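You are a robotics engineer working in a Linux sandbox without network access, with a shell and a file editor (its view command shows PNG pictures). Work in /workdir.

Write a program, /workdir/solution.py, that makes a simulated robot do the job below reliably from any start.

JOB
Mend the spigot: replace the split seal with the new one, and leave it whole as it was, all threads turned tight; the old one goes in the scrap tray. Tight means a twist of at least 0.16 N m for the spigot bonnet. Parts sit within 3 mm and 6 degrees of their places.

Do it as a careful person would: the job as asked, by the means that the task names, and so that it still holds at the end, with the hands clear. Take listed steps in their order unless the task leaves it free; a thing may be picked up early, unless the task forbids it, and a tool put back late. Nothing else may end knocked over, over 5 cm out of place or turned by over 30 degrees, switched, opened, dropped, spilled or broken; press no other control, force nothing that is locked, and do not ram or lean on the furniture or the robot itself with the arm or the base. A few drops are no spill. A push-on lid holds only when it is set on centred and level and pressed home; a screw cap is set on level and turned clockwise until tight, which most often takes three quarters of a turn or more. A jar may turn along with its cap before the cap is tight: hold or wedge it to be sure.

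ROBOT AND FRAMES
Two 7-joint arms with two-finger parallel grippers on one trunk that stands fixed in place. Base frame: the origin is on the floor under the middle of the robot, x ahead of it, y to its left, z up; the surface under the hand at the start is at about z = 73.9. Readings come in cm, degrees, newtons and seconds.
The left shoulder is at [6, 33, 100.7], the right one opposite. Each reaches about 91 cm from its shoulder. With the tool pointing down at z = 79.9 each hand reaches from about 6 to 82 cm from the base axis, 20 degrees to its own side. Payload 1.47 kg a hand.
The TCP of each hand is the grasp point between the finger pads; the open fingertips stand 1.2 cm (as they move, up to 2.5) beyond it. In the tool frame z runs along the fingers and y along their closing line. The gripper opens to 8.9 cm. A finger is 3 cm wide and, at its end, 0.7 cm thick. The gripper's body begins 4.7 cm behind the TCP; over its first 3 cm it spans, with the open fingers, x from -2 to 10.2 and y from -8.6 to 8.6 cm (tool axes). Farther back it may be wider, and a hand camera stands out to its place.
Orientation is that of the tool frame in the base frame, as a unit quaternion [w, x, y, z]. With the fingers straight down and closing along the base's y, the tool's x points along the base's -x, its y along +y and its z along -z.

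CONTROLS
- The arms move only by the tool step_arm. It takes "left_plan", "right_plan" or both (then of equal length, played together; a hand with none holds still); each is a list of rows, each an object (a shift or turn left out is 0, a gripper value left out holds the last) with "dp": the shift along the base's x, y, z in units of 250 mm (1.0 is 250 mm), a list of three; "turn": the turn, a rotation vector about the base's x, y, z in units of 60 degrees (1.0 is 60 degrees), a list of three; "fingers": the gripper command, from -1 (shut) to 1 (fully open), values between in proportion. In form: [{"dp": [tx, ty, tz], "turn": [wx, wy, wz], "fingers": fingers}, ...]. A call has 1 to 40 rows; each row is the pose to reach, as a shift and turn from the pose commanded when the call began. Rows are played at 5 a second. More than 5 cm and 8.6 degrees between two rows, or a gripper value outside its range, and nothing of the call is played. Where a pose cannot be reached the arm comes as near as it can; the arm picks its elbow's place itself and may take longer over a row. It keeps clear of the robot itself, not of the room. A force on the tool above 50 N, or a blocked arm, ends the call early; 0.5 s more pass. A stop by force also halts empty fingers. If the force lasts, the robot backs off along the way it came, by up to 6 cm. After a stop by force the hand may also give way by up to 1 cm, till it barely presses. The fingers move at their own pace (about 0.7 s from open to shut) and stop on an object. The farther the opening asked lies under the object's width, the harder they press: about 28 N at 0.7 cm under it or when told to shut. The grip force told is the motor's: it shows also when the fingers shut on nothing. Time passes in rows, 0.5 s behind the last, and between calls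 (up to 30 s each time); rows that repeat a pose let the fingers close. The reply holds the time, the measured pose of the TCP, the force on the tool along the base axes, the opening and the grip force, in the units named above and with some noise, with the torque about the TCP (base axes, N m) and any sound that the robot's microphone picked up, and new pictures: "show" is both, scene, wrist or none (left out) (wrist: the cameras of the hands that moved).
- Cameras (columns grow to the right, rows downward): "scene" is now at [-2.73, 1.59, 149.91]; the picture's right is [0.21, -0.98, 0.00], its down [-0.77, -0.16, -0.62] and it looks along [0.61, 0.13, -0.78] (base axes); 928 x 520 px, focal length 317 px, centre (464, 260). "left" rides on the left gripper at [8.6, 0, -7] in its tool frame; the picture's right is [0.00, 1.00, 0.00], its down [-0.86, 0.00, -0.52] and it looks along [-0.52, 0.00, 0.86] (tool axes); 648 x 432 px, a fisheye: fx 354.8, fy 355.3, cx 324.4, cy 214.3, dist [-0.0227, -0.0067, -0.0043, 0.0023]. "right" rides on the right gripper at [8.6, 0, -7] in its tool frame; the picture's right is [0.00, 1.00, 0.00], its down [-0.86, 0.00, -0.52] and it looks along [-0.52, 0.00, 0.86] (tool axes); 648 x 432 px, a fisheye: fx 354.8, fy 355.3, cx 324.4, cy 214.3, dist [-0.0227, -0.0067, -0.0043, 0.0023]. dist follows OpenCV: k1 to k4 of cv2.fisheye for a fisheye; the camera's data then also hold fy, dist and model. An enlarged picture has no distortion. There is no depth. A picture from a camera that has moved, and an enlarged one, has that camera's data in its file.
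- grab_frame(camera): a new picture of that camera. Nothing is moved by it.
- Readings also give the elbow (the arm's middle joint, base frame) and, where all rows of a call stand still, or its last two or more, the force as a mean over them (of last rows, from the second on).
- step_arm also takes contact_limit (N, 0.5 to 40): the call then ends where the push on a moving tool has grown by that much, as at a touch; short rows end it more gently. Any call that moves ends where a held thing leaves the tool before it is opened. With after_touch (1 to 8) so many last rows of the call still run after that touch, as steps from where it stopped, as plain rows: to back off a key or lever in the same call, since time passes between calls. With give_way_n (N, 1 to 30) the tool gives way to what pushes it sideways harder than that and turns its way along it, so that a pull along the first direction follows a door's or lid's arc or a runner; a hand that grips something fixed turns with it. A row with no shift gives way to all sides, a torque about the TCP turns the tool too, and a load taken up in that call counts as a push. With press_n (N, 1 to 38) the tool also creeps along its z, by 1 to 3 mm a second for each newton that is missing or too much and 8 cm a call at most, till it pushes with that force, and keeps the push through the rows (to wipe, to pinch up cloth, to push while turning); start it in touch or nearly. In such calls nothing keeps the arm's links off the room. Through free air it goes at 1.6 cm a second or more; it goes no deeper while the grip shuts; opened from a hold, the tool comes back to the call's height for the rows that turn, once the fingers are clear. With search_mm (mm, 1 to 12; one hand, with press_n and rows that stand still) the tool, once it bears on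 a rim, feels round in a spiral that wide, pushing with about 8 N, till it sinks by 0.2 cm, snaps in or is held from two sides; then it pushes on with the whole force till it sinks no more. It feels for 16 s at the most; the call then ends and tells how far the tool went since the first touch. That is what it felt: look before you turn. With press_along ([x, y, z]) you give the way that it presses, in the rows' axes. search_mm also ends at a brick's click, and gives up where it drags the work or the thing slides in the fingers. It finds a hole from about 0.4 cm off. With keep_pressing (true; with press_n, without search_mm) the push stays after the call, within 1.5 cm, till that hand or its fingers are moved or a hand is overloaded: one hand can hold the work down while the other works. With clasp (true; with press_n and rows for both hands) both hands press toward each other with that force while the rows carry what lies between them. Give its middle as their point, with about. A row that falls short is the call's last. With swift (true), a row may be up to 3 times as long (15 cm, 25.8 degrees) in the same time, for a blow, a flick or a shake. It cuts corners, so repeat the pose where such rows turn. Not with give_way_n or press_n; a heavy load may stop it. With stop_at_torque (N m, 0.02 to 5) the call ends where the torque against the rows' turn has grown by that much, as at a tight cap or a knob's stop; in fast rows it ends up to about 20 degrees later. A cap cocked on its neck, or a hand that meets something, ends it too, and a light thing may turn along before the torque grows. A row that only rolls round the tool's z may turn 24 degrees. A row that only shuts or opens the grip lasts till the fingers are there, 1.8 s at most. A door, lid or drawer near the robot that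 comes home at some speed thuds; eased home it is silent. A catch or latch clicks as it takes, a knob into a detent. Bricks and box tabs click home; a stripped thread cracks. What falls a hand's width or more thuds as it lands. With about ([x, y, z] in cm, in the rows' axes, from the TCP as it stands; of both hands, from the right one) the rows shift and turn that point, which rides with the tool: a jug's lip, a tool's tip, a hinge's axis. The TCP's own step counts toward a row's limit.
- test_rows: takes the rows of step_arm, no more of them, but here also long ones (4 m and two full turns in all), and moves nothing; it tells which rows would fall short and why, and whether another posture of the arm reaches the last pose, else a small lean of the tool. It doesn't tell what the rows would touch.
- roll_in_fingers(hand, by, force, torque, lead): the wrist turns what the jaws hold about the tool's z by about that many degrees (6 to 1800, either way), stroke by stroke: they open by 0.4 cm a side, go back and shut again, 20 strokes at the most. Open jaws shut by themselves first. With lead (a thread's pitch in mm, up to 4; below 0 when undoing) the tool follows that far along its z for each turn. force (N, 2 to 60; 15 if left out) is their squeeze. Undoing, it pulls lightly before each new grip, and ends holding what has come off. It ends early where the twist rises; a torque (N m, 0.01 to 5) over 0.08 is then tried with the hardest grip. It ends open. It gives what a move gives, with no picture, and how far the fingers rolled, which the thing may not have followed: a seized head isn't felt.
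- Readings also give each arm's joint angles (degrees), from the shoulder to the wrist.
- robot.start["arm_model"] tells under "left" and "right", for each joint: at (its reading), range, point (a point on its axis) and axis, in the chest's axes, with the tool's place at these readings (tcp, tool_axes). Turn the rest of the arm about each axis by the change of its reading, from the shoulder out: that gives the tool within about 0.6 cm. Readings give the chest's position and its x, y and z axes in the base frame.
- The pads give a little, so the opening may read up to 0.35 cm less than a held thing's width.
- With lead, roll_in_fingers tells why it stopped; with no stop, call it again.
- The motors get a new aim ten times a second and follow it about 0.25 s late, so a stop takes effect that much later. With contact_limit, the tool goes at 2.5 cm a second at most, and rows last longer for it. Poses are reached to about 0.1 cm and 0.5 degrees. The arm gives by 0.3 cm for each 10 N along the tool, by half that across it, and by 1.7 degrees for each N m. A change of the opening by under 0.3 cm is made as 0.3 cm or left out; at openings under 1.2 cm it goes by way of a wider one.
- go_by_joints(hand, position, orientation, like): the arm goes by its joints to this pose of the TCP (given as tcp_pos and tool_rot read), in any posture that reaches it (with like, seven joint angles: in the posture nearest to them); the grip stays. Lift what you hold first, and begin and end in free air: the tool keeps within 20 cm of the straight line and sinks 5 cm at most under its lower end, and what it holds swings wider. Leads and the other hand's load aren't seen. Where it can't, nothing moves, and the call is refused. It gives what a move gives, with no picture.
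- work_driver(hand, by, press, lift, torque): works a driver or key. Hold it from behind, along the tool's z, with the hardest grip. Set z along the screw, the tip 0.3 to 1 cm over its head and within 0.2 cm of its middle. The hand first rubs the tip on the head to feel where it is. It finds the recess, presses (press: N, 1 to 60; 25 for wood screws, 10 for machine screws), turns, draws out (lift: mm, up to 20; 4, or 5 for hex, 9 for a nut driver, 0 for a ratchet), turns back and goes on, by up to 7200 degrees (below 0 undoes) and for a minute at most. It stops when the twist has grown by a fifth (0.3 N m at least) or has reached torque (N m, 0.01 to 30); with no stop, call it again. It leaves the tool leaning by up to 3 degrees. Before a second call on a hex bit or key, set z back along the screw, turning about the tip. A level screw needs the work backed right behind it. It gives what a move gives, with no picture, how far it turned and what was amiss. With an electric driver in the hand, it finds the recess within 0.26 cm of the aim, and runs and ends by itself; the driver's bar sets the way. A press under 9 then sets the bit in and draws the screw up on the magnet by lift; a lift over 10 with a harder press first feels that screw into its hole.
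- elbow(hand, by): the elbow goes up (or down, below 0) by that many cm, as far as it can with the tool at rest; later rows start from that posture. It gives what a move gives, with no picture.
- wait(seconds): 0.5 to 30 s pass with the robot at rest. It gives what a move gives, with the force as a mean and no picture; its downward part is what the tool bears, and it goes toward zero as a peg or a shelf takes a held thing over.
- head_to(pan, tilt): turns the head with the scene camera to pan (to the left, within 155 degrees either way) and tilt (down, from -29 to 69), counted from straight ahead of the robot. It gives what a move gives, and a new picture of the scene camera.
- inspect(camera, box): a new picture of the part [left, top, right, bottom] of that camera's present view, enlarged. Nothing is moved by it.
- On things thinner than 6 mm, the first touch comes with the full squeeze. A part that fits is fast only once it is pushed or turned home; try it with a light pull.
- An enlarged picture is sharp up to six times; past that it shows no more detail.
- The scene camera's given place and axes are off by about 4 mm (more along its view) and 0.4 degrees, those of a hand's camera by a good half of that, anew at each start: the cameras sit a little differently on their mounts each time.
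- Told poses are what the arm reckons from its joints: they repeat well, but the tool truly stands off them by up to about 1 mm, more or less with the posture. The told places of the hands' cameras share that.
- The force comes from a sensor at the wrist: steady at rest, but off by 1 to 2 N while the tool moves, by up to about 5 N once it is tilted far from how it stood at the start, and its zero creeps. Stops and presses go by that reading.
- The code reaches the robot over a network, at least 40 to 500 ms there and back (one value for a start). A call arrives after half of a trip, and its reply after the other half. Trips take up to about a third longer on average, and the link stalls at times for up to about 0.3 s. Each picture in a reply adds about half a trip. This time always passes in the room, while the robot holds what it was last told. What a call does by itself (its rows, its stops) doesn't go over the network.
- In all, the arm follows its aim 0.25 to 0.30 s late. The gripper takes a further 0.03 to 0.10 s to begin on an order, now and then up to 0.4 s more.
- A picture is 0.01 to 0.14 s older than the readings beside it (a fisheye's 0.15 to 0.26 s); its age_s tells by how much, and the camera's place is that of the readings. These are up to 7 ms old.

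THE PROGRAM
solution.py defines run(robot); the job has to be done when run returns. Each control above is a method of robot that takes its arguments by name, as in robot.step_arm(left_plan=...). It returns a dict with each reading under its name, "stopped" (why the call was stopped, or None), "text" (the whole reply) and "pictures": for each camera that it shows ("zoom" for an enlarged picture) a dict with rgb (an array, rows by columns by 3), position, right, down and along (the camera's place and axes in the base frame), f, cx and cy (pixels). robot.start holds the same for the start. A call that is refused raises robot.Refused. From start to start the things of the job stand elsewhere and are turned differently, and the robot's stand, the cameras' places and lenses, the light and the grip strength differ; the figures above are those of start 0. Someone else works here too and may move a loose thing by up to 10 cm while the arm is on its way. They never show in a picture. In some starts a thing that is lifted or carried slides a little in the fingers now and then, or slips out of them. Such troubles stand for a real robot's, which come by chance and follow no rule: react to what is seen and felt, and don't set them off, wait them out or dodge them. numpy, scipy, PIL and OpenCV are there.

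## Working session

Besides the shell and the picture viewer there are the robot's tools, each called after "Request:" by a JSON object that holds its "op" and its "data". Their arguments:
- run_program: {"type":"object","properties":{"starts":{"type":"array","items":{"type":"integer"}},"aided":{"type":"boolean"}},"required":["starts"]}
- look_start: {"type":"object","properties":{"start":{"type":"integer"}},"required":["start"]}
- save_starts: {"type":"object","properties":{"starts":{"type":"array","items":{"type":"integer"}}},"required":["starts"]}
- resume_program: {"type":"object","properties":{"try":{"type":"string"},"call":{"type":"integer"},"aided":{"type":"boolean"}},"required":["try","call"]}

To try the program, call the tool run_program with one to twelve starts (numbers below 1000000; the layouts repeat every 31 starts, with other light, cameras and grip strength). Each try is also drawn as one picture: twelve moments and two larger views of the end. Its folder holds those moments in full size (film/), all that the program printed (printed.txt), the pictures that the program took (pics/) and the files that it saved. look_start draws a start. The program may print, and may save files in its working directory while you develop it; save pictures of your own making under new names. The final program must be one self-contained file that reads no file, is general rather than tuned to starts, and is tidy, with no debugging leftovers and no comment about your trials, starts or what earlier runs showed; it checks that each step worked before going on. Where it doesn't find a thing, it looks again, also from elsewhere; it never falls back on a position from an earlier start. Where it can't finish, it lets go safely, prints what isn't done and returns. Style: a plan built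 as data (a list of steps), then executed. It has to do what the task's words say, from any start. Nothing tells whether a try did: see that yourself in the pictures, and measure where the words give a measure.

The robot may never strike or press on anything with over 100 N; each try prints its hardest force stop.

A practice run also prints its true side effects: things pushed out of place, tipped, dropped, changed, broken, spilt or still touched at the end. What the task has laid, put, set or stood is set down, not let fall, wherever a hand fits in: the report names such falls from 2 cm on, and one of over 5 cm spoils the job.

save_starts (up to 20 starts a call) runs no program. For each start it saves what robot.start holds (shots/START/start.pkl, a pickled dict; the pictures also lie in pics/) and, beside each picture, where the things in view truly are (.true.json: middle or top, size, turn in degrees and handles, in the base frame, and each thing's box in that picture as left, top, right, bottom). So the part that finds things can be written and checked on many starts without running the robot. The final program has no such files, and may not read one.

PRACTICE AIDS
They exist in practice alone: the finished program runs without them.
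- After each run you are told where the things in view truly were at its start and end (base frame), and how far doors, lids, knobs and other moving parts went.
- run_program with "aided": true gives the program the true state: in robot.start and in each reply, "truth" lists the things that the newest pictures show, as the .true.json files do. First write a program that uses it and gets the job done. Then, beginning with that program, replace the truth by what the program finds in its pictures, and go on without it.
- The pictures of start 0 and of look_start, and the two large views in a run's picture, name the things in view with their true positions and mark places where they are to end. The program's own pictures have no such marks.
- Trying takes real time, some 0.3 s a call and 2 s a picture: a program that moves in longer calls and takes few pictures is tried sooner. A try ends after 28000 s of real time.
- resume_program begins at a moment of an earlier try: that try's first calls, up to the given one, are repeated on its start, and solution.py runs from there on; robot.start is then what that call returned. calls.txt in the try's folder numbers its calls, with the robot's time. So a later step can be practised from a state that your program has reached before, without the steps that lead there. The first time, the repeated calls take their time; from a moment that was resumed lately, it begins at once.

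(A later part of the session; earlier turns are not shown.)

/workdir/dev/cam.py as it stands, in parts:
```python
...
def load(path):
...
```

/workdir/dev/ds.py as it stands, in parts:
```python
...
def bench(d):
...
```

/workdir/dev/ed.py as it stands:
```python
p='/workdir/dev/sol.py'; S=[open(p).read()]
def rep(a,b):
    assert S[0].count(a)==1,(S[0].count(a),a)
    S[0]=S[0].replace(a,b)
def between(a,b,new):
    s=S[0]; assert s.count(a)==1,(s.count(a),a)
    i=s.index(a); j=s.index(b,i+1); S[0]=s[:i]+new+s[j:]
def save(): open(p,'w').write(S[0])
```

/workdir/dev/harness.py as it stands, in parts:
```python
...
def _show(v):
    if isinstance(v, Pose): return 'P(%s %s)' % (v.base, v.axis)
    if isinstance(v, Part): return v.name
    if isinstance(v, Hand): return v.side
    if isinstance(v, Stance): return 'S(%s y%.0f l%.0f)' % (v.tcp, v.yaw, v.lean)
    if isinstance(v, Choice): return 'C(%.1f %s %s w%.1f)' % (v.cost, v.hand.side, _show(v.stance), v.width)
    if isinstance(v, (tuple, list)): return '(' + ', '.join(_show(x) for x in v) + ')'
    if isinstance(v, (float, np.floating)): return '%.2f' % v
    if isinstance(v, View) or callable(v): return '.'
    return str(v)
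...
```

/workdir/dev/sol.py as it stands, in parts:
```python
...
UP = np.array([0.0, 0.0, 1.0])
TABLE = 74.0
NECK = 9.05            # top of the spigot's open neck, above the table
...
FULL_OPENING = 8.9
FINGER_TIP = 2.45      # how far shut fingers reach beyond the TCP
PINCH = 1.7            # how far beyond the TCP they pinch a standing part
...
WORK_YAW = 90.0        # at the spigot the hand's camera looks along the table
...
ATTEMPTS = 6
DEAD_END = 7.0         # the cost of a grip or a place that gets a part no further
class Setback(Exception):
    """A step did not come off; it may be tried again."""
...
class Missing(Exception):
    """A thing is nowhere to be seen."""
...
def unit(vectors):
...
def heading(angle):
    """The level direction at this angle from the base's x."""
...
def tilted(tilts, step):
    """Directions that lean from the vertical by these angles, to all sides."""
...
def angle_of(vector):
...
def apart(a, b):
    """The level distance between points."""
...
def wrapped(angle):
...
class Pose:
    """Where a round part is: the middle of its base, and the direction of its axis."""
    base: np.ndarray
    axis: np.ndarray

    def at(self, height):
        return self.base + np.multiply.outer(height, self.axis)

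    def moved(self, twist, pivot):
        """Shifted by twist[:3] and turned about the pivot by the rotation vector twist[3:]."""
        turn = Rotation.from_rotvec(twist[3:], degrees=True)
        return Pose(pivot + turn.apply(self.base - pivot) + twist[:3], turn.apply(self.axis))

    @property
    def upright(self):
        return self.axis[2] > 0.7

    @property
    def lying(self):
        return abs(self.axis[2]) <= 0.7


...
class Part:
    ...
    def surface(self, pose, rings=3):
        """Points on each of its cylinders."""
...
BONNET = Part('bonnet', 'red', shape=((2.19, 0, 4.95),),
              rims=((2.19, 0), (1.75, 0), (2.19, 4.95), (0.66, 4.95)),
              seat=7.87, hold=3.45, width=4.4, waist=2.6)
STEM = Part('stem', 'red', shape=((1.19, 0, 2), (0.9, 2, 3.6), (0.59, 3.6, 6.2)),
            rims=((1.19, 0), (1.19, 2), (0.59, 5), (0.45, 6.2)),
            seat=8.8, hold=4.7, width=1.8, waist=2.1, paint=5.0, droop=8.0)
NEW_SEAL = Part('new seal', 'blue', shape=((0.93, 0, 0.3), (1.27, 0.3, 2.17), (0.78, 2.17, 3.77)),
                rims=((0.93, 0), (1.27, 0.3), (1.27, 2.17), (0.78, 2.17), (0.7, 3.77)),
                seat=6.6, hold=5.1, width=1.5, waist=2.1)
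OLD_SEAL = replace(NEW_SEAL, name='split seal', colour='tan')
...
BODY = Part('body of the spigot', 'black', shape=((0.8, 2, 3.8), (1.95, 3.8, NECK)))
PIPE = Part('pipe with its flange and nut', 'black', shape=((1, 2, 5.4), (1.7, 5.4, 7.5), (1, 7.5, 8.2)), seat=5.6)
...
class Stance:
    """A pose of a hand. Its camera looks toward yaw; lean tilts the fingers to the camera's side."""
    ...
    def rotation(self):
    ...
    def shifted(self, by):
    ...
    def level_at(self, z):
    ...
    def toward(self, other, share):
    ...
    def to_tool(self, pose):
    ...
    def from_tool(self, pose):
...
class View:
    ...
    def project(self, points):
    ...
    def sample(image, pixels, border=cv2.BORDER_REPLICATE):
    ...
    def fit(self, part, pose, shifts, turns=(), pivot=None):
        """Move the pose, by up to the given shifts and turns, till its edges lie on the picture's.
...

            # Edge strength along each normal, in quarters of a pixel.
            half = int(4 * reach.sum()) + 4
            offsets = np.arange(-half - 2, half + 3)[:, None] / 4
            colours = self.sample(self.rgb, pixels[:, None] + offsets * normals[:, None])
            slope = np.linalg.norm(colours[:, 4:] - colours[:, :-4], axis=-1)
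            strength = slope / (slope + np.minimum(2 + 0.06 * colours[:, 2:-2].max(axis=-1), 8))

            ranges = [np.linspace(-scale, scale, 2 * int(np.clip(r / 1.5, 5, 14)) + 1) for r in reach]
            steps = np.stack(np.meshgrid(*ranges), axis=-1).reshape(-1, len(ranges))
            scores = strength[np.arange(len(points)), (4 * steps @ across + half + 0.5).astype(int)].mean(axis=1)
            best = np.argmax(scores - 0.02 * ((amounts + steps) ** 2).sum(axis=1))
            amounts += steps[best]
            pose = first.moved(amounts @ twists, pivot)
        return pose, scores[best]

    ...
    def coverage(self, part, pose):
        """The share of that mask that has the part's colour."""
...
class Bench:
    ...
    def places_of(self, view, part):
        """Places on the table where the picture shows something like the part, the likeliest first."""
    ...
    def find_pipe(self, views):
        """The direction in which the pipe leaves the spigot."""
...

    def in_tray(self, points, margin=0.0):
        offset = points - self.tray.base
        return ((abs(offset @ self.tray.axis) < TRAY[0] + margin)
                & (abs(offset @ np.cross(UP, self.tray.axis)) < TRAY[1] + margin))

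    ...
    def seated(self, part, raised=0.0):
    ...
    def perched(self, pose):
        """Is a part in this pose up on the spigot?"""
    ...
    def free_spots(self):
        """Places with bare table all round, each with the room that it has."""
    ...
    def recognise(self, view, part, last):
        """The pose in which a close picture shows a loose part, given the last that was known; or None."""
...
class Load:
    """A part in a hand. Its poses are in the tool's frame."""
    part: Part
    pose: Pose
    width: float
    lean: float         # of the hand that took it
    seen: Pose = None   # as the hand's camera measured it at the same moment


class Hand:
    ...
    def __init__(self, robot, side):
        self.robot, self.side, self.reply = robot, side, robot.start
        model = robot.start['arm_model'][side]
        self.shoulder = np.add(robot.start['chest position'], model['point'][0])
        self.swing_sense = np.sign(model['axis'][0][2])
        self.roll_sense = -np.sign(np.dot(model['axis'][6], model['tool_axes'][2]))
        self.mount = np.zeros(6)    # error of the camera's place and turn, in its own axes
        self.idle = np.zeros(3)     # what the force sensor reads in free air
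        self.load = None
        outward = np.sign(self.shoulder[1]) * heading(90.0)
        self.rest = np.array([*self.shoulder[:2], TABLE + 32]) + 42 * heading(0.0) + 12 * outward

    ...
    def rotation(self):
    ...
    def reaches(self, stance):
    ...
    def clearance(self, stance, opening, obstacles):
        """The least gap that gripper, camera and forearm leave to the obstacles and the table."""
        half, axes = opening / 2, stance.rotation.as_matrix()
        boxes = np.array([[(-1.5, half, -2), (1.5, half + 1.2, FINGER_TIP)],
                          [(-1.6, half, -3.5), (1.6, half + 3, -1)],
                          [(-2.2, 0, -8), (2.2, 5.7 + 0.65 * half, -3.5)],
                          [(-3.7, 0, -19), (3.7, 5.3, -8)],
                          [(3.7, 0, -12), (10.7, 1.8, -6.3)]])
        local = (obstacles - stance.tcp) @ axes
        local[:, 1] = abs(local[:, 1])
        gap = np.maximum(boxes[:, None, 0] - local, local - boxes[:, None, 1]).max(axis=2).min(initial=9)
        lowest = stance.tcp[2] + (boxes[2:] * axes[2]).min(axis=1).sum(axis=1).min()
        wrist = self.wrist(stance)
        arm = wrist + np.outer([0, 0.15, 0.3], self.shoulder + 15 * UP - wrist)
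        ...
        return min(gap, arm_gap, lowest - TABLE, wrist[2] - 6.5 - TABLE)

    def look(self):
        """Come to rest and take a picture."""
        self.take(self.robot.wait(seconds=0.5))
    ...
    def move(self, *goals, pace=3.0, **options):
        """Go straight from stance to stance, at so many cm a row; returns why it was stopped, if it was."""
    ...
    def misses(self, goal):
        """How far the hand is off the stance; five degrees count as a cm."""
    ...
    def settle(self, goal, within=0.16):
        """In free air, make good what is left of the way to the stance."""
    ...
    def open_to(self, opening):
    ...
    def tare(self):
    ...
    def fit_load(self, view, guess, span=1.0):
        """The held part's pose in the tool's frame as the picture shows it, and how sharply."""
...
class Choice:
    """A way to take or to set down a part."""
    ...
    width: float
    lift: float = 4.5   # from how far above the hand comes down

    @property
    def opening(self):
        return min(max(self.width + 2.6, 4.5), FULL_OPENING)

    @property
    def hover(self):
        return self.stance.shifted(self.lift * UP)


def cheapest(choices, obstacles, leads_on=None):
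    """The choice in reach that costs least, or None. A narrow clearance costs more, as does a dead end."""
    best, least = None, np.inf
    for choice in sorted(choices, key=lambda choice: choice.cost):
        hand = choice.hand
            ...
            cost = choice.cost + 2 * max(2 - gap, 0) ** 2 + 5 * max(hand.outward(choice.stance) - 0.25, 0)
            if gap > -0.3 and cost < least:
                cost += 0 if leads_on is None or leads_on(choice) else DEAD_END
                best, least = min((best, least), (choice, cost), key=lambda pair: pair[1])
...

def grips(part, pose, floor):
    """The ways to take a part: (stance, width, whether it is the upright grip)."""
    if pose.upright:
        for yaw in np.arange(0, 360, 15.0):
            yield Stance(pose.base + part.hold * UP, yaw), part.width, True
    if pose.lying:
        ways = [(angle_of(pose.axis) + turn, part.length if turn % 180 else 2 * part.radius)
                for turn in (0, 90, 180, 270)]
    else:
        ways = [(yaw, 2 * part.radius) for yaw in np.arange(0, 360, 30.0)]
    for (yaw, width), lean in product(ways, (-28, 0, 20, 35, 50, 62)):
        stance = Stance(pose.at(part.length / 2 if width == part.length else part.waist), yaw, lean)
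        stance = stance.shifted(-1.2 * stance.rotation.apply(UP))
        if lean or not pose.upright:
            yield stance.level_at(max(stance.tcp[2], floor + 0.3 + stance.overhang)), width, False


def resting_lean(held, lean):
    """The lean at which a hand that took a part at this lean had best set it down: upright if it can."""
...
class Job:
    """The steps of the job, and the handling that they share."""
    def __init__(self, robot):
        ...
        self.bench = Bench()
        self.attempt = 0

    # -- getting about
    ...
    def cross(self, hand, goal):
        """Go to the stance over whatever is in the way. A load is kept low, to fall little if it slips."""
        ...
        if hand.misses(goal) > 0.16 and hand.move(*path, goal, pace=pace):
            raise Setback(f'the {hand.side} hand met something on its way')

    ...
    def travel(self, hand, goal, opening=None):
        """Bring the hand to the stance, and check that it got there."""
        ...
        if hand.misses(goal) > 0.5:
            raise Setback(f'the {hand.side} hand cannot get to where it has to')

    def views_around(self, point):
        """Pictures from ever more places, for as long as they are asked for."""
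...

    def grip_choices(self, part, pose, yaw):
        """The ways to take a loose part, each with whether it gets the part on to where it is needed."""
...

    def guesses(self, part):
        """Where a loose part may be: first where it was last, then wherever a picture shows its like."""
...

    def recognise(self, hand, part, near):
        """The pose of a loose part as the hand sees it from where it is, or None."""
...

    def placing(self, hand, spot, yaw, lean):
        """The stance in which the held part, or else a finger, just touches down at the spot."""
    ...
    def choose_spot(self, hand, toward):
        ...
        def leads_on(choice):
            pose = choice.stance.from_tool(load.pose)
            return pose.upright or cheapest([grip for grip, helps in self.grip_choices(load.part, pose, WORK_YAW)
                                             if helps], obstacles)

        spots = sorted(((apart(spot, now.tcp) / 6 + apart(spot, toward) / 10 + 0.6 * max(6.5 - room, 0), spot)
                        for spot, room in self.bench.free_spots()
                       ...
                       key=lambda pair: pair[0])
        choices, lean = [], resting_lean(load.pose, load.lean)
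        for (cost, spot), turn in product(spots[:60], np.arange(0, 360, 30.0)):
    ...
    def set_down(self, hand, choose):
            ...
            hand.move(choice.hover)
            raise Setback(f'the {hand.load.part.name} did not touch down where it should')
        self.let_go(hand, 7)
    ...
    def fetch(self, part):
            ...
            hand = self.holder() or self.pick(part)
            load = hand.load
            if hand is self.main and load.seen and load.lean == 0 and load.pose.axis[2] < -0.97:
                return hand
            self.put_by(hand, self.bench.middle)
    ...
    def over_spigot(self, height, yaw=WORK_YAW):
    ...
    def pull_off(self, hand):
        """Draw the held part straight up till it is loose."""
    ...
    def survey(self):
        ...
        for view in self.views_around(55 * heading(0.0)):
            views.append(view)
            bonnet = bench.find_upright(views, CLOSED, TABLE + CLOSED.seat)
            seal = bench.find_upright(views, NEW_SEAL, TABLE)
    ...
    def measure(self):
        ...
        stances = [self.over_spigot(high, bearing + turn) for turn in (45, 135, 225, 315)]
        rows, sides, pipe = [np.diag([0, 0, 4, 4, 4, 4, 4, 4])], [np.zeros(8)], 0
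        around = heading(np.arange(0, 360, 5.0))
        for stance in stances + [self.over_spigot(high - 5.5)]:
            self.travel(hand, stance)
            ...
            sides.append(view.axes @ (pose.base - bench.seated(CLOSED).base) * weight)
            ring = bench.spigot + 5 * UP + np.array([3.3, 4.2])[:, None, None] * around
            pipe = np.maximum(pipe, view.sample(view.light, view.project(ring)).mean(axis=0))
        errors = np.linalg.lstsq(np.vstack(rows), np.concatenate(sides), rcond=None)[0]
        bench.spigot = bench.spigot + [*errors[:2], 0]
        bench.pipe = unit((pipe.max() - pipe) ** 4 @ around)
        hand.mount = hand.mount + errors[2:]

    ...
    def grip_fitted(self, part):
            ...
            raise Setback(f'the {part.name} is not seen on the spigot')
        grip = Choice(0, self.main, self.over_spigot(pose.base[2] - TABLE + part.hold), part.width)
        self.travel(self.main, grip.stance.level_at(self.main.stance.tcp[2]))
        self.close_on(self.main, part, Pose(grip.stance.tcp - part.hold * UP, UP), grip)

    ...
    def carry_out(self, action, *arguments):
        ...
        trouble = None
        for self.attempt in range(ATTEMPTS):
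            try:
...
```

```bash
cd /workdir/dev; cat > e5.py <<'X'
from ed import *
rep('''            ranges = [np.linspace(-scale, scale, 2 * int(np.clip(r / 1.5, 5, 14)) + 1) for r in reach]
''','''            counts = np.clip(reach / 1.5, 5, 14 if len(twists) < 4 else 6).astype(int)
            ranges = [np.linspace(-scale, scale, 2 * count + 1) for count in counts]
''')
rep('''    seen: Pose = None   # as the hand's camera measured it at the same moment
''','''    seen: Pose = None   # as the camera measured it; None unless the grip is good enough to fit the part
''')
rep('''        self.load = None
        outward =''','''        self.load = None
        self.snags = []             # stances that did not work
        outward =''')
between("        boxes = np.array([[(-1.5, half, -2)","        local = (obstacles",'''        boxes = np.array([[(-1.5, half, 0), (1.5, half + 0.8, FINGER_TIP)],
                          [(-1.5, half, -2), (1.5, half + 1.2, 1.2)],
                          [(-1.6, half, -3.5), (1.6, half + 3, -1)],
                          [(-2.2, 0, -8), (2.2, 5.7 + 0.65 * half, -3.5)],
                          [(-3.7, 0, -19), (3.7, 5.3, -8)],
                          [(3.7, 0, -12), (10.7, 1.8, -6.3)],
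                          [(-6, 0, -31), (6, 6, -17)]])
''')
rep("(boxes[2:] * axes[2])","(boxes[3:] * axes[2])")
rep('''    def look(self):
        """Come to rest''','''    def snag(self, stance, trouble):
        """Note that the stance did not work, so that another is tried next; returns the setback."""
        self.snags.append(stance)
        return Setback(trouble)

    def snags_near(self, stance):
        return sum(apart(snag.tcp, stance.tcp) < 5 and abs(wrapped(snag.yaw - stance.yaw)) < 50
                   and abs(snag.lean - stance.lean) < 25 for snag in self.snags)

    def look(self):
        """Come to rest''')
between("    lift: float = 4.5   # from","    @property\n    def hover",'''    lift: float = 4.5       # from how far above the hand comes down
    plain: bool = False     # whether it is the grip in which the part can be fitted
    cramped: bool = False

    @property
    def opening(self):
        return min(self.width + 1 if self.cramped else max(self.width + 2.6, 4.5), FULL_OPENING)

    def squeezed_in(self):
        """The same grip for a tight corner: barely open, by the edges of the pads or by their tips."""
        for aside, back in product((-1.1, 0, 1.1), (0, 0.7, 2.5) if self.plain and self.width > 1.5 else (0, 0.7)):
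            stance = self.stance.shifted(self.stance.rotation.apply([aside, 0, -back]))
            yield replace(self, cost=self.cost + abs(aside) + back, stance=stance, plain=False, cramped=True)

''')
rep('''            if gap > -0.3 and cost < least:
''','''            cost += 3 * hand.snags_near(choice.stance)
            if gap > 0.1 and cost < least:
''')
between("def grips(part, pose, floor):","def resting_lean(",'''def grips(part, pose, floor):
    """The ways to take a part: (stance, width, whether it is taken by its top, from above)."""
    if pose.upright:
        for yaw in np.arange(0, 360, 15.0):
            yield Stance(pose.at(part.hold - PINCH) + PINCH * UP, yaw), part.width, True
    if pose.lying:
        ways = [(angle_of(pose.axis) + turn, part.length if turn % 180 else 2 * part.radius)
                for turn in (0, 90, 180, 270)]
    else:
        ways = [(yaw, 2 * part.radius) for yaw in np.arange(0, 360, 30.0)]
    for (yaw, width), lean in product(ways, (-28, 0, 20, 35, 50, 62)):
        stance = Stance(pose.at(part.length / 2 if width == part.length else part.waist), yaw, lean)
        stance = stance.shifted(-1.2 * stance.rotation.apply(UP))
        if lean or not pose.upright:
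            yield stance.level_at(max(stance.tcp[2], floor + 0.3 + stance.overhang)), width, False


''')
between("    def grip_choices(self, part, pose, yaw):","    def guesses(",'''    def grip_choices(self, part, pose, yaw=WORK_YAW):
        """The ways to take a loose part, each with whether it gets the part on to where it is needed."""
        floor = TABLE + NECK if self.bench.perched(pose) else self.bench.floor(pose.base)
        for (stance, width, by_top), hand in product(grips(part, pose, floor), self.hands):
            held = stance.to_tool(pose)
            after = replace(stance, lean=resting_lean(held, stance.lean)).from_tool(held)
            if part is OLD_SEAL:
                helps = apart(hand.shoulder, self.bench.tray.base) < 76
            else:
                helps = (by_top and hand is self.main) or after.axis[2] > pose.axis[2] + 0.5
            cost = abs(wrapped(stance.yaw - yaw)) / 120 + abs(stance.lean) / 25 + 3 * abs(held.axis[1])
            cost += (hand is not self.main) + 1.5 * (not by_top) + DEAD_END * (not helps)
            yield Choice(cost, hand, stance, width, max(6.5, TABLE + 12 - stance.tcp[2]), by_top), helps

    def choose_grip(self, part, pose, yaw=WORK_YAW):
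        obstacles = self.bench.obstacles(without=part)
        choices = [choice for choice, _ in self.grip_choices(part, pose, yaw)]
        return (cheapest(choices, obstacles)
                or cheapest([tight for choice in choices for tight in choice.squeezed_in()], obstacles))

''')
rep('''cheapest([grip for grip, helps in self.grip_choices(load.part, pose, WORK_YAW)
                                             if helps], obstacles)''','''cheapest([grip for grip, helps in self.grip_choices(load.part, pose) if helps],
                                            obstacles)''')
rep("            raise Setback(f'the {hand.side} hand met something on its way')","            raise hand.snag(goal, f'the {hand.side} hand met something on its way')")
rep("            raise Setback(f'the {hand.side} hand cannot get to where it has to')","            raise hand.snag(goal, f'the {hand.side} hand cannot get to where it has to')")
between("    def recognise(self, hand, part, near):","    def placing(",'''    def recognise(self, hand, part, last):
        """The pose of a loose part as the hand sees it from where it is, or None."""
        pose = self.bench.recognise(self.look(hand), part, last)
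        if pose:
            self.bench.loose[part] = pose
        return pose

    def locate(self, part):
        """Find a loose part, and return its pose as seen from close by."""
        last, tried = self.bench.loose[part], []
        for hand in self.hands:
            if apart(hand.stance.tcp, last.base) < 5 and self.recognise(hand, part, last):
                return self.bench.loose[part]
        for guess in self.guesses(part):
            looks = sum(np.linalg.norm(guess.base - place) < 4 for place in tried)
            tried.append(guess.base)
            grip = looks < 3 and self.choose_grip(part, guess, WORK_YAW + 110 * looks)
            if grip:
                self.travel(grip.hand, grip.hover, grip.opening)
                if self.recognise(grip.hand, part, guess):
                    return self.bench.loose[part]
        raise Missing(f'the {part.name} is nowhere to be seen')

    def close_on(self, part, pose, grip):
        """From above the part, go down round it and shut the fingers; check that they hold it."""
        hand, above = grip.hand, grip.hand.stance
        hand.tare()
        hand.move(grip.stance, pace=0.8, contact_limit=6)
        if hand.misses(grip.stance) < 0.6:
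            view, showing = hand.look(), self.bench.showing(part, pose)
            now, _ = view.fit(showing, pose, 0.7 * np.eye(3)[:2])
            if view.coverage(showing, now) > 0.5 and apart(now.base, pose.base) < 0.45:
                hand.open_to(0)
                least = grip.width - 0.45 if grip.plain else 0.7
                if least < hand.opening < (grip.width + 0.3 if grip.plain else grip.opening - 0.3):
                    hand.load = Load(part, centred(part, hand.stance.to_tool(pose)), hand.opening, grip.stance.lean)
                    return
                hand.open_to(grip.opening)
        hand.move(above)
        raise hand.snag(grip.stance, f'the {part.name} was not where the fingers went')

    def pick(self, part):
        """Take a loose part in the best grip that it offers; returns the hand that holds it."""
        pose = self.locate(part)
        for _ in range(4):
            grip = self.choose_grip(part, pose)
            if grip is None:
                raise Setback(f'no hand can get at the {part.name}')
            hand = grip.hand
            self.travel(hand, grip.hover, grip.opening)
            before, pose = pose, self.recognise(hand, part, pose)
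            if pose is None:
                raise hand.snag(grip.stance, f'the {part.name} is no longer where it was')
            if np.linalg.norm(pose.base - before.base) < 0.6 and pose.axis @ before.axis > 0.98:
                break
        else:
            raise hand.snag(grip.stance, f'the {part.name} does not keep still')
        standing = pose.axis[2] == 1
        grip = replace(grip, stance=grip.stance.shifted(pose.at(part.waist) - before.at(part.waist)),
                       plain=grip.plain and standing)
        hand.settle(grip.hover)
        self.close_on(part, pose, grip)
        del self.bench.loose[part]
        if self.bench.perched(pose):
            self.pull_off(hand)
        elif grip.plain:
            hand.load.seen, _ = hand.fit_load(hand.look(), hand.load.pose)
        return hand

''')
rep('''def resting_lean(held, lean):''','''def centred(part, held):
    """The pose in the tool's frame into which the closing fingers push a part."""
    axis = held.axis if abs(held.axis[1]) > 0.8 else unit(held.axis * [1, 0, 1])
    return Pose(held.at(part.length / 2) * [1, 0, 1] - part.length / 2 * axis, axis)


def resting_lean(held, lean):''')
rep("            raise Setback(f'the {hand.load.part.name} did not touch down where it should')","            raise hand.snag(choice.stance, f'the {hand.load.part.name} did not touch down where it should')")
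rep('''            load = hand.load
            if hand is self.main and load.seen and load.lean == 0 and load.pose.axis[2] < -0.97:
''','''            if hand is self.main and hand.load.seen:
''')
rep('''        rows, sides, pipe = [np.diag([0, 0, 4, 4, 4, 4, 4, 4])], [np.zeros(8)], 0
        around = heading(np.arange(0, 360, 5.0))
''','''        rows, sides, views = [np.diag([0, 0, 4, 4, 4, 4, 4, 4])], [np.zeros(8)], []
''')
rep('''            ring = bench.spigot + 5 * UP + np.array([3.3, 4.2])[:, None, None] * around
            pipe = np.maximum(pipe, view.sample(view.light, view.project(ring)).mean(axis=0))
''','''            views.append(view)
''')
rep("        bench.pipe = unit((pipe.max() - pipe) ** 4 @ around)\n","        bench.pipe = bench.find_pipe(views)\n")
rep("self.over_spigot(pose.base[2] - TABLE + part.hold), part.width)","self.over_spigot(pose.base[2] - TABLE + part.hold), part.width, plain=True)")
rep("self.close_on(self.main, part, Pose(","self.close_on(part, Pose(")
rep("        self.attempt = 0\n","")
rep("for self.attempt in range(ATTEMPTS):","for _ in range(ATTEMPTS):")
save()
X
python e5.py; grep -n "attempt" sol.py; cat > t12.py <<'X'
# how many resting poses near the spigot offer a grip?
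from ov import *
import pickle,time
from multiprocessing import Pool
start=pickle.load(open(sorted(__import__('glob').glob('/workdir/shots/*/start.pkl'))[0],'rb'))
class R: pass
r=R(); r.start=start
job=Job(r); b=job.bench; b.spigot=np.array([60,10,74.]); b.bare[(b.cells[...,0]>30)&(b.cells[...,0]<76)&(abs(b.cells[...,1]-10)<45)]=True
b.tray=Pose(np.array([55,-12,74.]),heading(30.))
def one(seed):
    rng=np.random.default_rng(seed); part=(BONNET,STEM,NEW_SEAL)[seed%3]
    b.fitted={BONNET:[OLD_SEAL,STEM],STEM:[OLD_SEAL],NEW_SEAL:[]}[part]
    while True:
        c=b.spigot+rng.uniform(-9,9,3)*[1,1,0]; axis=UP if rng.random()<0.3 else tilted([90+part.droop],1)[rng.integers(360)]
        p=Pose(c-part.length/2*axis,axis); p=Pose(p.base+(b.floor(c)-part.surface(p)[...,2].min())*UP,axis)
        o=b.obstacles(); s=part.surface(p,8).reshape(-1,3); o=o[apart(o,c)<6]
        a=(o-p.base)@axis; d=np.linalg.norm(o-p.at(a),axis=1)
        if not any(((d<r+0.15)&(a>lo-0.15)&(a<hi+0.15)).any() for r,lo,hi in part.shape) and (apart(c,b.spigot)>2 or p.lying and part is not BONNET): break
    t=time.time(); g=job.choose_grip(part,p)
    return part.name,c[:2]-b.spigot[:2],axis,0 if g is None else 1 if g.cramped else 2,time.time()-t
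if __name__=='__main__':
    with Pool(2) as pool: O=pool.map(one,range(450))
    im=np.full((600,1800,3),255,np.uint8)
    for k,name in enumerate(('bonnet','stem','new seal')):
        o=[x for x in O if x[0]==name]; print(name,np.bincount([x[3] for x in o],minlength=3),'time %.2f max %.2f'%(np.median([x[4] for x in o]),max(x[4] for x in o)))
        P=lambda c:(int(300+600*k+30*c[0]),int(300-30*c[1]))
        cv2.circle(im,P((0,0)),58,(0,0,0),1); cv2.line(im,P((6.2,-3)),P((6.2,3)),(0,0,0),2); cv2.line(im,P((2,0)),P((8,0)),(0,0,0),2)
        for _,c,a,g,_ in o:
            col=[(0,0,255),(0,160,255),(0,180,0)][g]; cv2.circle(im,P(c),6,col,-1); cv2.line(im,P(c),P(c+a[:2]),col,2)
    cv2.imwrite('/tmp/a.png',im)
X
ls /workdir/shots | head -3; time python t12.py
```

```text
0
1
10
bonnet [  1   6 143] time 0.07 max 1.61
stem [ 12  10 128] time 0.06 max 2.99
new seal [ 11  16 123] time 0.05 max 2.50
real	0m47.007s
user	1m15.792s
sys	0m11.105s
```

View /tmp/a.png

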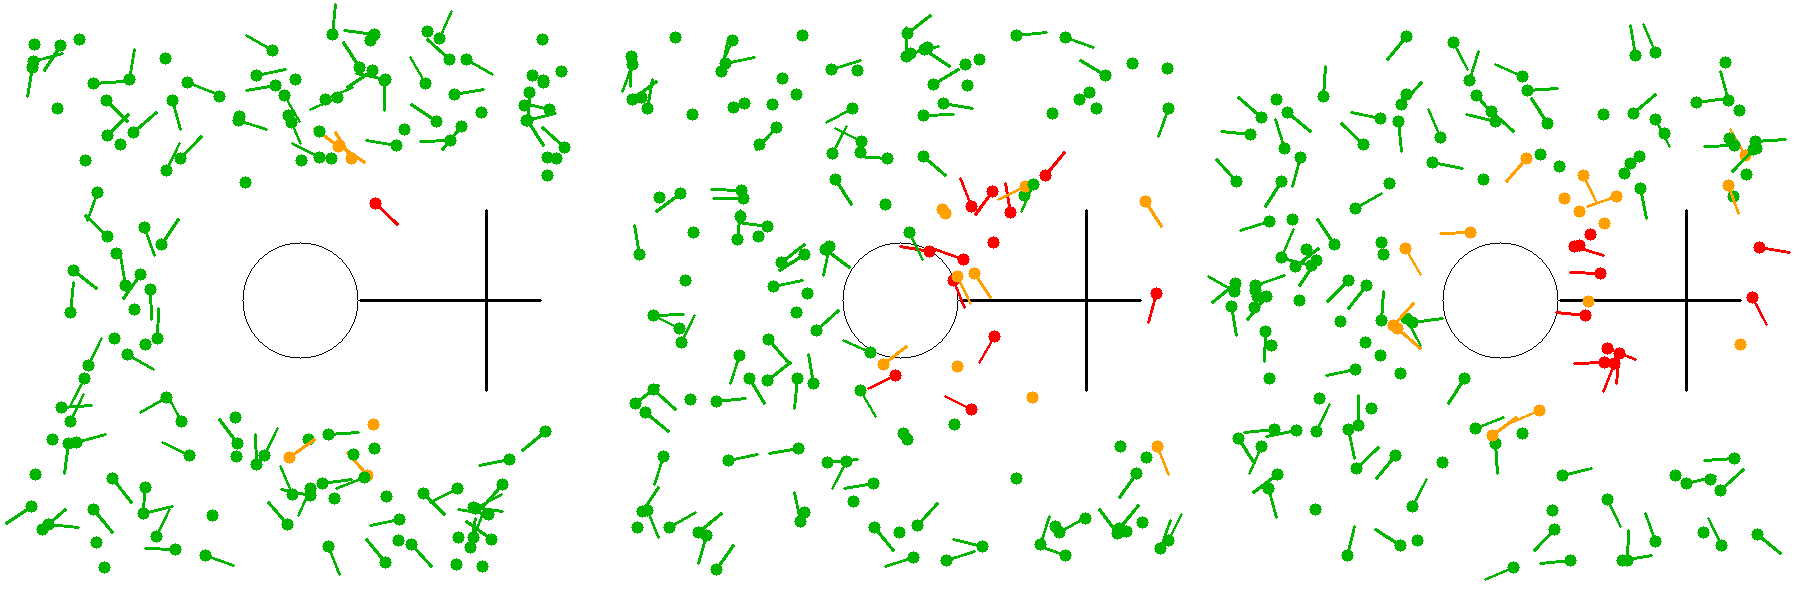

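```bash
cd /workdir/dev; cat > e6.py <<'X'
from ed import *
between("    cramped: bool = False\n","def grips(",'''    cramped: bool = False
    run_in: float = 0.0     # how far ahead of the stance the hand comes down, to go on level from there

    @property
    def opening(self):
        return min(self.width + 1 if self.cramped else max(self.width + 2.6, 4.5), FULL_OPENING)

    @property
    def beside(self):
        return self.stance.shifted(self.run_in * heading(self.stance.yaw))

    @property
    def hover(self):
        return self.beside.shifted(self.lift * UP)

    def squeezed_in(self):
        """The same grip for a tight corner: barely open, by the pads' edges or tips, or from the side."""
        backs = (0, 0.7, 2.5) if self.plain and self.width > NEW_SEAL.width else (0, 0.7)
        for aside, back, run_in in product((-1.1, 0, 1.1), backs, (0, 4, -4)):
            stance = self.stance.shifted(self.stance.rotation.apply([aside, 0, -back]))
            yield replace(self, cost=self.cost + abs(aside) + back + abs(run_in) / 4, stance=stance,
                          plain=False, cramped=True, run_in=run_in)

    def clearance(self, obstacles):
        """The least gap on the way in, and with the fingers shut."""
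        gap = self.hand.clearance(self.stance, self.width, obstacles)
        for stance in (self.stance, self.stance.toward(self.beside, 0.5),
                       *(self.beside.toward(self.hover, share) for share in np.linspace(0, 1, 5))):
            if gap > 0:
                gap = min(gap, self.hand.clearance(stance, self.opening, obstacles))
        return gap


def cheapest(choices, obstacles, leads_on=None):
    """The choice in reach that costs least, or None. A narrow gap costs more, as does a dead end."""
    best, least = None, np.inf
    for choice in sorted(choices, key=lambda choice: choice.cost):
        hand, stance = choice.hand, choice.stance
        if choice.cost >= least:
            break
        gap = choice.clearance(obstacles) if hand.reaches(stance) and hand.reaches(choice.hover) else 0
        if gap > 0.1:
            cost = choice.cost + 2 * max(2 - gap, 0) ** 2 + 5 * max(hand.outward(stance) - 0.25, 0)
            cost += 3 * hand.snags_near(stance)
            if cost < least and leads_on and not leads_on(choice):
                cost += DEAD_END
            if cost < least:
                best, least = choice, cost
    return best


''')
between("    def choose_grip(self, part, pose, yaw=WORK_YAW):","    def guesses(",'''    def choose_grip(self, part, pose, yaw=WORK_YAW):
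        """The best grip with room to spare, or else one for a tight corner; or None."""
        bench, points = self.bench, part.surface(pose).reshape(-1, 3)
        obstacles = bench.obstacles(without=part)
        roomy = [choice for choice, _ in self.grip_choices(part, pose, yaw)]
        for choices in roomy, (tight for choice in roomy for tight in choice.squeezed_in()):
            grip = cheapest([choice for choice in choices if bench.perched(pose)
                             or not bench.overhung(points + choice.beside.tcp - choice.stance.tcp).any()], obstacles)
            if grip:
                return grip
        return None

''')
rep('''    def in_tray(self, points, margin=0.0):''','''    def overhung(self, points):
        """Are the points under the spigot's body or its pipe?"""
        along, aside = np.array([self.pipe, np.cross(UP, self.pipe)]) @ (points - self.spigot).T
        return (np.hypot(along, aside) < BODY.radius - 0.2) | ((along > 0) & (along < PIPE.length) & (abs(aside) < 1))

    def in_tray(self, points, margin=0.0):''')
rep('''        hand.move(grip.stance, pace=0.8, contact_limit=6)
''','''        hand.move(grip.beside, grip.stance, pace=0.8, contact_limit=6)
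''')
rep('''        hand.move(above)
        raise hand.snag(grip.stance''','''        hand.move(grip.beside.level_at(hand.stance.tcp[2]), above, pace=1.5)
        raise hand.snag(grip.stance''')
rep('''            hand.load.seen, _ = hand.fit_load(hand.look(), hand.load.pose)
        return hand
''','''            hand.load.seen, _ = hand.fit_load(hand.look(), hand.load.pose)
        else:
            hand.move(grip.stance.shifted(0.3 * UP), grip.beside.shifted(0.3 * UP), grip.beside.shifted(3 * UP), pace=1)
        return hand
''')
save()
X
python e6.py; time python t12.py
```

```text
bonnet [  1   9 140] time 0.05 max 1.19
stem [ 10  23 117] time 0.06 max 1.88
new seal [ 12  18 120] time 0.06 max 1.71
real	0m33.354s
user	0m55.942s
sys	0m5.688s
```

```bash
cd /workdir/dev; cat > e7.py <<'X'
from ed import *
between("        spots = sorted(((apart(spot, now.tcp) / 6","        choices, lean = [], resting_lean",'''        def awkwardness(spot, room):
            behind = max((spot - self.bench.spigot) @ self.bench.pipe, 0)
            return apart(spot, now.tcp) / 6 + apart(spot, toward) / 10 + 0.6 * max(6.5 - room, 0) + behind / 4

        spots = sorted(((awkwardness(spot, room), spot) for spot, room in self.bench.free_spots()
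                        if 47 < apart(spot, self.main.shoulder) < 63 and apart(spot, hand.shoulder) < 66),
                       key=lambda pair: pair[0])
''')
rep('''            grip = looks < 3 and self.choose_grip(part, guess, WORK_YAW + 110 * looks)
''','''            yaw = WORK_YAW + 110 * looks
            grip = looks < 3 and (self.choose_grip(part, guess, yaw) or self.choose_grip(part, aloft, yaw))
''')
between("    def guesses(self, part):","    def recognise(self, hand",'''    def guesses(self, last, aloft, part):
        """Where a loose part may be: first where it was last, then wherever a picture shows its like."""
        yield last
        if apart(last.base, aloft.base) < 8:
            yield aloft
        for view in self.views_around(last.base):
            for place in sorted(self.bench.places_of(view, part), key=lambda place: apart(place, last.base)):
                if apart(place, last.base) < 45:
                    yield Pose(place, UP)

''')
rep("        last, tried = self.bench.loose[part], []\n","        last, aloft, tried = self.bench.loose[part], self.bench.seated(part, 3), []\n")
rep("for guess in self.guesses(part):","for guess in self.guesses(part, last, aloft):")
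rep("def guesses(self, last, aloft, part):","def guesses(self, part, last, aloft):")
save()
X
python e7.py
sed -i "s/m=re.match(r'> close_on \\\\w+ (.\*?) P/m=re.match(r'> close_on (?:left |right )?(.*?) P/" ds.py; grep -n close_on ds.py
sed -i "s/'C(%.1f %s %s w%.1f)' % (v.cost, v.hand.side, _show(v.stance), v.width)/'C(%.1f %s %s w%.1f%s)' % (v.cost, v.hand.side, _show(v.stance), v.width, ' CRAMPED %g' % v.run_in if v.cramped else '')/" harness.py; ./mk.sh dev/mis2.py
```

```text
17:            m=re.match(r'> close_on (?:left |right )?(.*?) P\(\[(.*?)\] \[(.*?)\]',l)
built
```

Request:
{"op": "run_program", "data": {"starts": [26,29,30,0,1,2], "aided": true}}

```text
start 26: the program ran to its end; ended at 485 s after 214 calls; force stops 0; side effects: none; picture: runs/021_start26/film.png
truly, at the start (base frame, cm): new seal middle [43.3, 13.2, 75.9], turned 133.0 degrees; spigot stem middle [55.0, 20.0, 85.9], turned -90.0 degrees; spigot bonnet middle [55.0, 20.0, 84.4], turned -90.0 degrees; scrap top [58.6, 3.4, 74.4], turned 48.0 degrees; scrap tray middle [58.6, 3.4, 75.1], turned 48.0 degrees
truly, at the end (base frame, cm): new seal middle [43.3, 13.2, 75.9], turned 133.0 degrees; spigot stem middle [54.9, 28.9, 75.1], turned 147.0 degrees; spigot bonnet middle [54.0, 34.1, 76.5], turned -28.0 degrees; split seal middle [55.0, 20.0, 82.5], turned -90.0 degrees; scrap top [58.6, 3.4, 74.4], turned 48.0 degrees; dispenser knob middle [48.9, 73.9, 76.2], turned -90.0 degrees; granola name card middle [55.5, 73.9, 76.1], turned -90.0 degrees; portion wheel middle [37.2, 73.0, 76.1], turned -90.0 degrees; wheel chute middle [63.5, 72.5, 77.3], turned -90.0 degrees
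Setback: dropped on purpose.
Setback: the stem was not where the fingers went.
Not done: set the stem aside (the stem is nowhere to be seen); pull the split seal out; put the split seal in the scrap tray; push the new seal home; put the stem back; screw the bonnet on; check that the bonnet is tight.
calls 214 time 485 cpu 20

start 29: the program ran to its end; ended at 793 s after 355 calls; force stops 0; side effects: none; picture: runs/021_start29/film.png
truly, at the start (base frame, cm): new seal middle [50.2, 0.7, 75.9], turned -13.0 degrees; spigot stem middle [60.0, 10.0, 85.9], turned -90.0 degrees; spigot bonnet middle [60.0, 10.0, 84.4], turned -90.0 degrees; scrap top [65.1, -12.3, 74.4], turned -128.0 degrees; scrap tray middle [65.1, -12.3, 75.1], turned -128.0 degrees
truly, at the end (base frame, cm): spigot stem middle [60.1, 10.0, 85.9], turned -104.0 degrees; spigot bonnet middle [60.0, 10.0, 84.4], turned 25.0 degrees; split seal middle [65.7, -12.8, 75.7], turned -124.0 degrees; scrap top [65.1, -12.3, 74.4], turned -128.0 degrees; portion wheel middle [42.2, 63.0, 76.1], turned -90.0 degrees; dispenser knob middle [53.9, 63.9, 76.2], turned -90.0 degrees; granola name card middle [60.5, 63.9, 76.1], turned -90.0 degrees; wheel chute middle [68.5, 62.5, 77.3], turned -90.0 degrees; dispenser knob middle [53.9, 71.5, 76.2], turned -90.0 degrees; portion wheel middle [42.2, 71.5, 76.1], turned -90.0 degrees; almonds name card middle [60.5, 71.5, 76.1], turned -90.0 degrees; drying rest middle [55.0, 71.5, 74.9], turned -90.0 degrees; wheel chute middle [68.5, 71.5, 77.3], turned -90.0 degrees
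Setback: dropped on purpose.
Setback: dropped on purpose.
Setback: dropped on purpose.
Setback: dropped on purpose.
Setback: the stem was not where the fingers went.
Setback: the stem does not keep still.
The spigot is mended.
calls 355 time 793 cpu 72

start 30: the program ran to its end; ended at 680 s after 296 calls; force stops 0; side effects: none; picture: runs/021_start30/film.png
truly, at the start (base frame, cm): new seal middle [73.2, 5.7, 75.9], turned 87.0 degrees; spigot stem middle [65.0, 15.0, 85.9], turned -90.0 degrees; spigot bonnet middle [65.0, 15.0, 84.4], turned -90.0 degrees; scrap top [60.3, -6.1, 74.4], turned 22.0 degrees; scrap tray middle [60.3, -6.1, 75.1], turned 22.0 degrees
truly, at the end (base frame, cm): spigot stem middle [65.1, 15.0, 85.9], turned -89.0 degrees; spigot bonnet middle [65.0, 15.0, 84.4], turned -80.0 degrees; split seal middle [60.2, -5.5, 75.7], turned 13.0 degrees; scrap top [60.3, -6.2, 74.4], turned 22.0 degrees; portion wheel middle [47.2, 68.0, 76.1], turned -90.0 degrees; dispenser knob middle [58.9, 68.9, 76.2], turned -90.0 degrees; granola name card middle [65.5, 68.9, 76.1], turned -90.0 degrees; portion wheel middle [47.2, 76.5, 76.1], turned -90.0 degrees; dispenser knob middle [58.9, 76.5, 76.2], turned -90.0 degrees; wheel chute middle [73.5, 67.5, 77.3], turned -90.0 degrees
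Setback: dropped on purpose.
Setback: dropped on purpose.
Setback: dropped on purpose.
Setback: dropped on purpose.
The spigot is mended.
calls 296 time 680 cpu 23

start 0: the program ran to its end; ended at 594 s after 277 calls; force stops 0; side effects: none; picture: runs/021_start0/film.png
truly, at the start (base frame, cm): new seal middle [52.5, 8.3, 75.9], turned -60.0 degrees; spigot stem middle [65.0, 10.0, 85.9], turned -90.0 degrees; spigot bonnet middle [65.0, 10.0, 84.4], turned -90.0 degrees; scrap top [50.7, -4.1, 74.4], turned 83.0 degrees; scrap tray middle [50.7, -4.1, 75.1], turned 83.0 degrees
truly, at the end (base frame, cm): new seal middle [65.1, 10.0, 82.5], turned -7.0 degrees; spigot stem middle [65.0, 10.0, 85.9], turned -107.0 degrees; spigot bonnet middle [67.0, 13.7, 76.7], turned -124.0 degrees; split seal middle [52.2, -2.4, 76.3], turned -27.0 degrees; scrap top [50.7, -4.1, 74.4], turned 83.0 degrees; portion wheel middle [47.2, 63.0, 76.1], turned -90.0 degrees; dispenser knob middle [58.9, 63.9, 76.2], turned -90.0 degrees; granola name card middle [65.5, 63.9, 76.1], turned -90.0 degrees; portion wheel middle [47.2, 71.5, 76.1], turned -90.0 degrees; dispenser knob middle [58.9, 71.5, 76.2], turned -90.0 degrees; wheel chute middle [73.5, 62.5, 77.3], turned -90.0 degrees; drying rest middle [60.0, 71.5, 74.9], turned -90.0 degrees; almonds name card middle [65.5, 71.5, 76.1], turned -90.0 degrees
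Setback: dropped on purpose.
Setback: dropped on purpose.
Setback: the stem slipped out of the fingers.
Setback: dropped on purpose.
Setback: dropped on purpose.
Setback: the bonnet slipped out of the fingers.
Setback: the bonnet slipped out of the fingers.
Setback: no hand can get at the bonnet.
Setback: no hand can get at the bonnet.
Setback: no hand can get at the bonnet.
Not done: screw the bonnet on (no hand can get at the bonnet); check that the bonnet is tight.
calls 277 time 594 cpu 25

start 1: the program ran to its end; ended at 557 s after 248 calls; force stops 0; side effects: none; picture: runs/021_start1/film.png
truly, at the start (base frame, cm): new seal middle [61.2, 2.2, 75.9], turned -151.0 degrees; spigot stem middle [70.0, 10.0, 85.9], turned -90.0 degrees; spigot bonnet middle [70.0, 10.0, 84.4], turned -90.0 degrees; scrap top [67.2, -9.2, 74.4], turned -86.0 degrees
truly, at the end (base frame, cm): spigot stem middle [70.1, 10.0, 85.9], turned -90.0 degrees; spigot bonnet middle [70.0, 10.0, 84.4], turned -29.0 degrees; split seal middle [67.2, -9.3, 76.3], turned 0.0 degrees; scrap top [67.2, -9.2, 74.4], turned -86.0 degrees; portion wheel middle [52.2, 63.0, 76.1], turned -90.0 degrees; dispenser knob middle [63.9, 63.9, 76.2], turned -90.0 degrees; portion wheel middle [52.2, 71.5, 76.1], turned -90.0 degrees; granola name card middle [70.5, 63.9, 76.1], turned -90.0 degrees; dispenser knob middle [63.9, 71.5, 76.2], turned -90.0 degrees; drying rest middle [65.0, 71.5, 74.9], turned -90.0 degrees
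Setback: dropped on purpose.
Setback: dropped on purpose.
Setback: dropped on purpose.
The spigot is mended.
calls 248 time 557 cpu 15

start 2: the program ran to its end; ended at 624 s after 272 calls; force stops 0; side effects: none; picture: runs/021_start2/film.png
truly, at the start (base frame, cm): new seal middle [63.1, 1.4, 75.9], turned 91.0 degrees; spigot stem middle [65.0, 15.0, 85.9], turned -90.0 degrees; spigot bonnet middle [65.0, 15.0, 84.4], turned -90.0 degrees; scrap top [77.4, -2.6, 74.4], turned -82.0 degrees
truly, at the end (base frame, cm): spigot stem middle [65.1, 15.0, 85.9], turned 29.0 degrees; spigot bonnet middle [65.0, 15.0, 84.4], turned -15.0 degrees; split seal middle [77.7, -2.9, 76.3], turned -31.0 degrees; scrap top [77.5, -2.7, 74.4], turned -82.0 degrees; portion wheel middle [47.2, 68.0, 76.1], turned -90.0 degrees; dispenser knob middle [58.9, 68.9, 76.2], turned -90.0 degrees; granola name card middle [65.5, 68.9, 76.1], turned -90.0 degrees; portion wheel middle [47.2, 76.5, 76.1], turned -90.0 degrees; dispenser knob middle [58.9, 76.5, 76.2], turned -90.0 degrees; wheel chute middle [73.5, 67.5, 77.3], turned -90.0 degrees
Setback: dropped on purpose.
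Setback: the new seal was not where the fingers went.
Setback: dropped on purpose.
Setback: dropped on purpose.
Setback: dropped on purpose.
The spigot is mended.
calls 272 time 624 cpu 23
```

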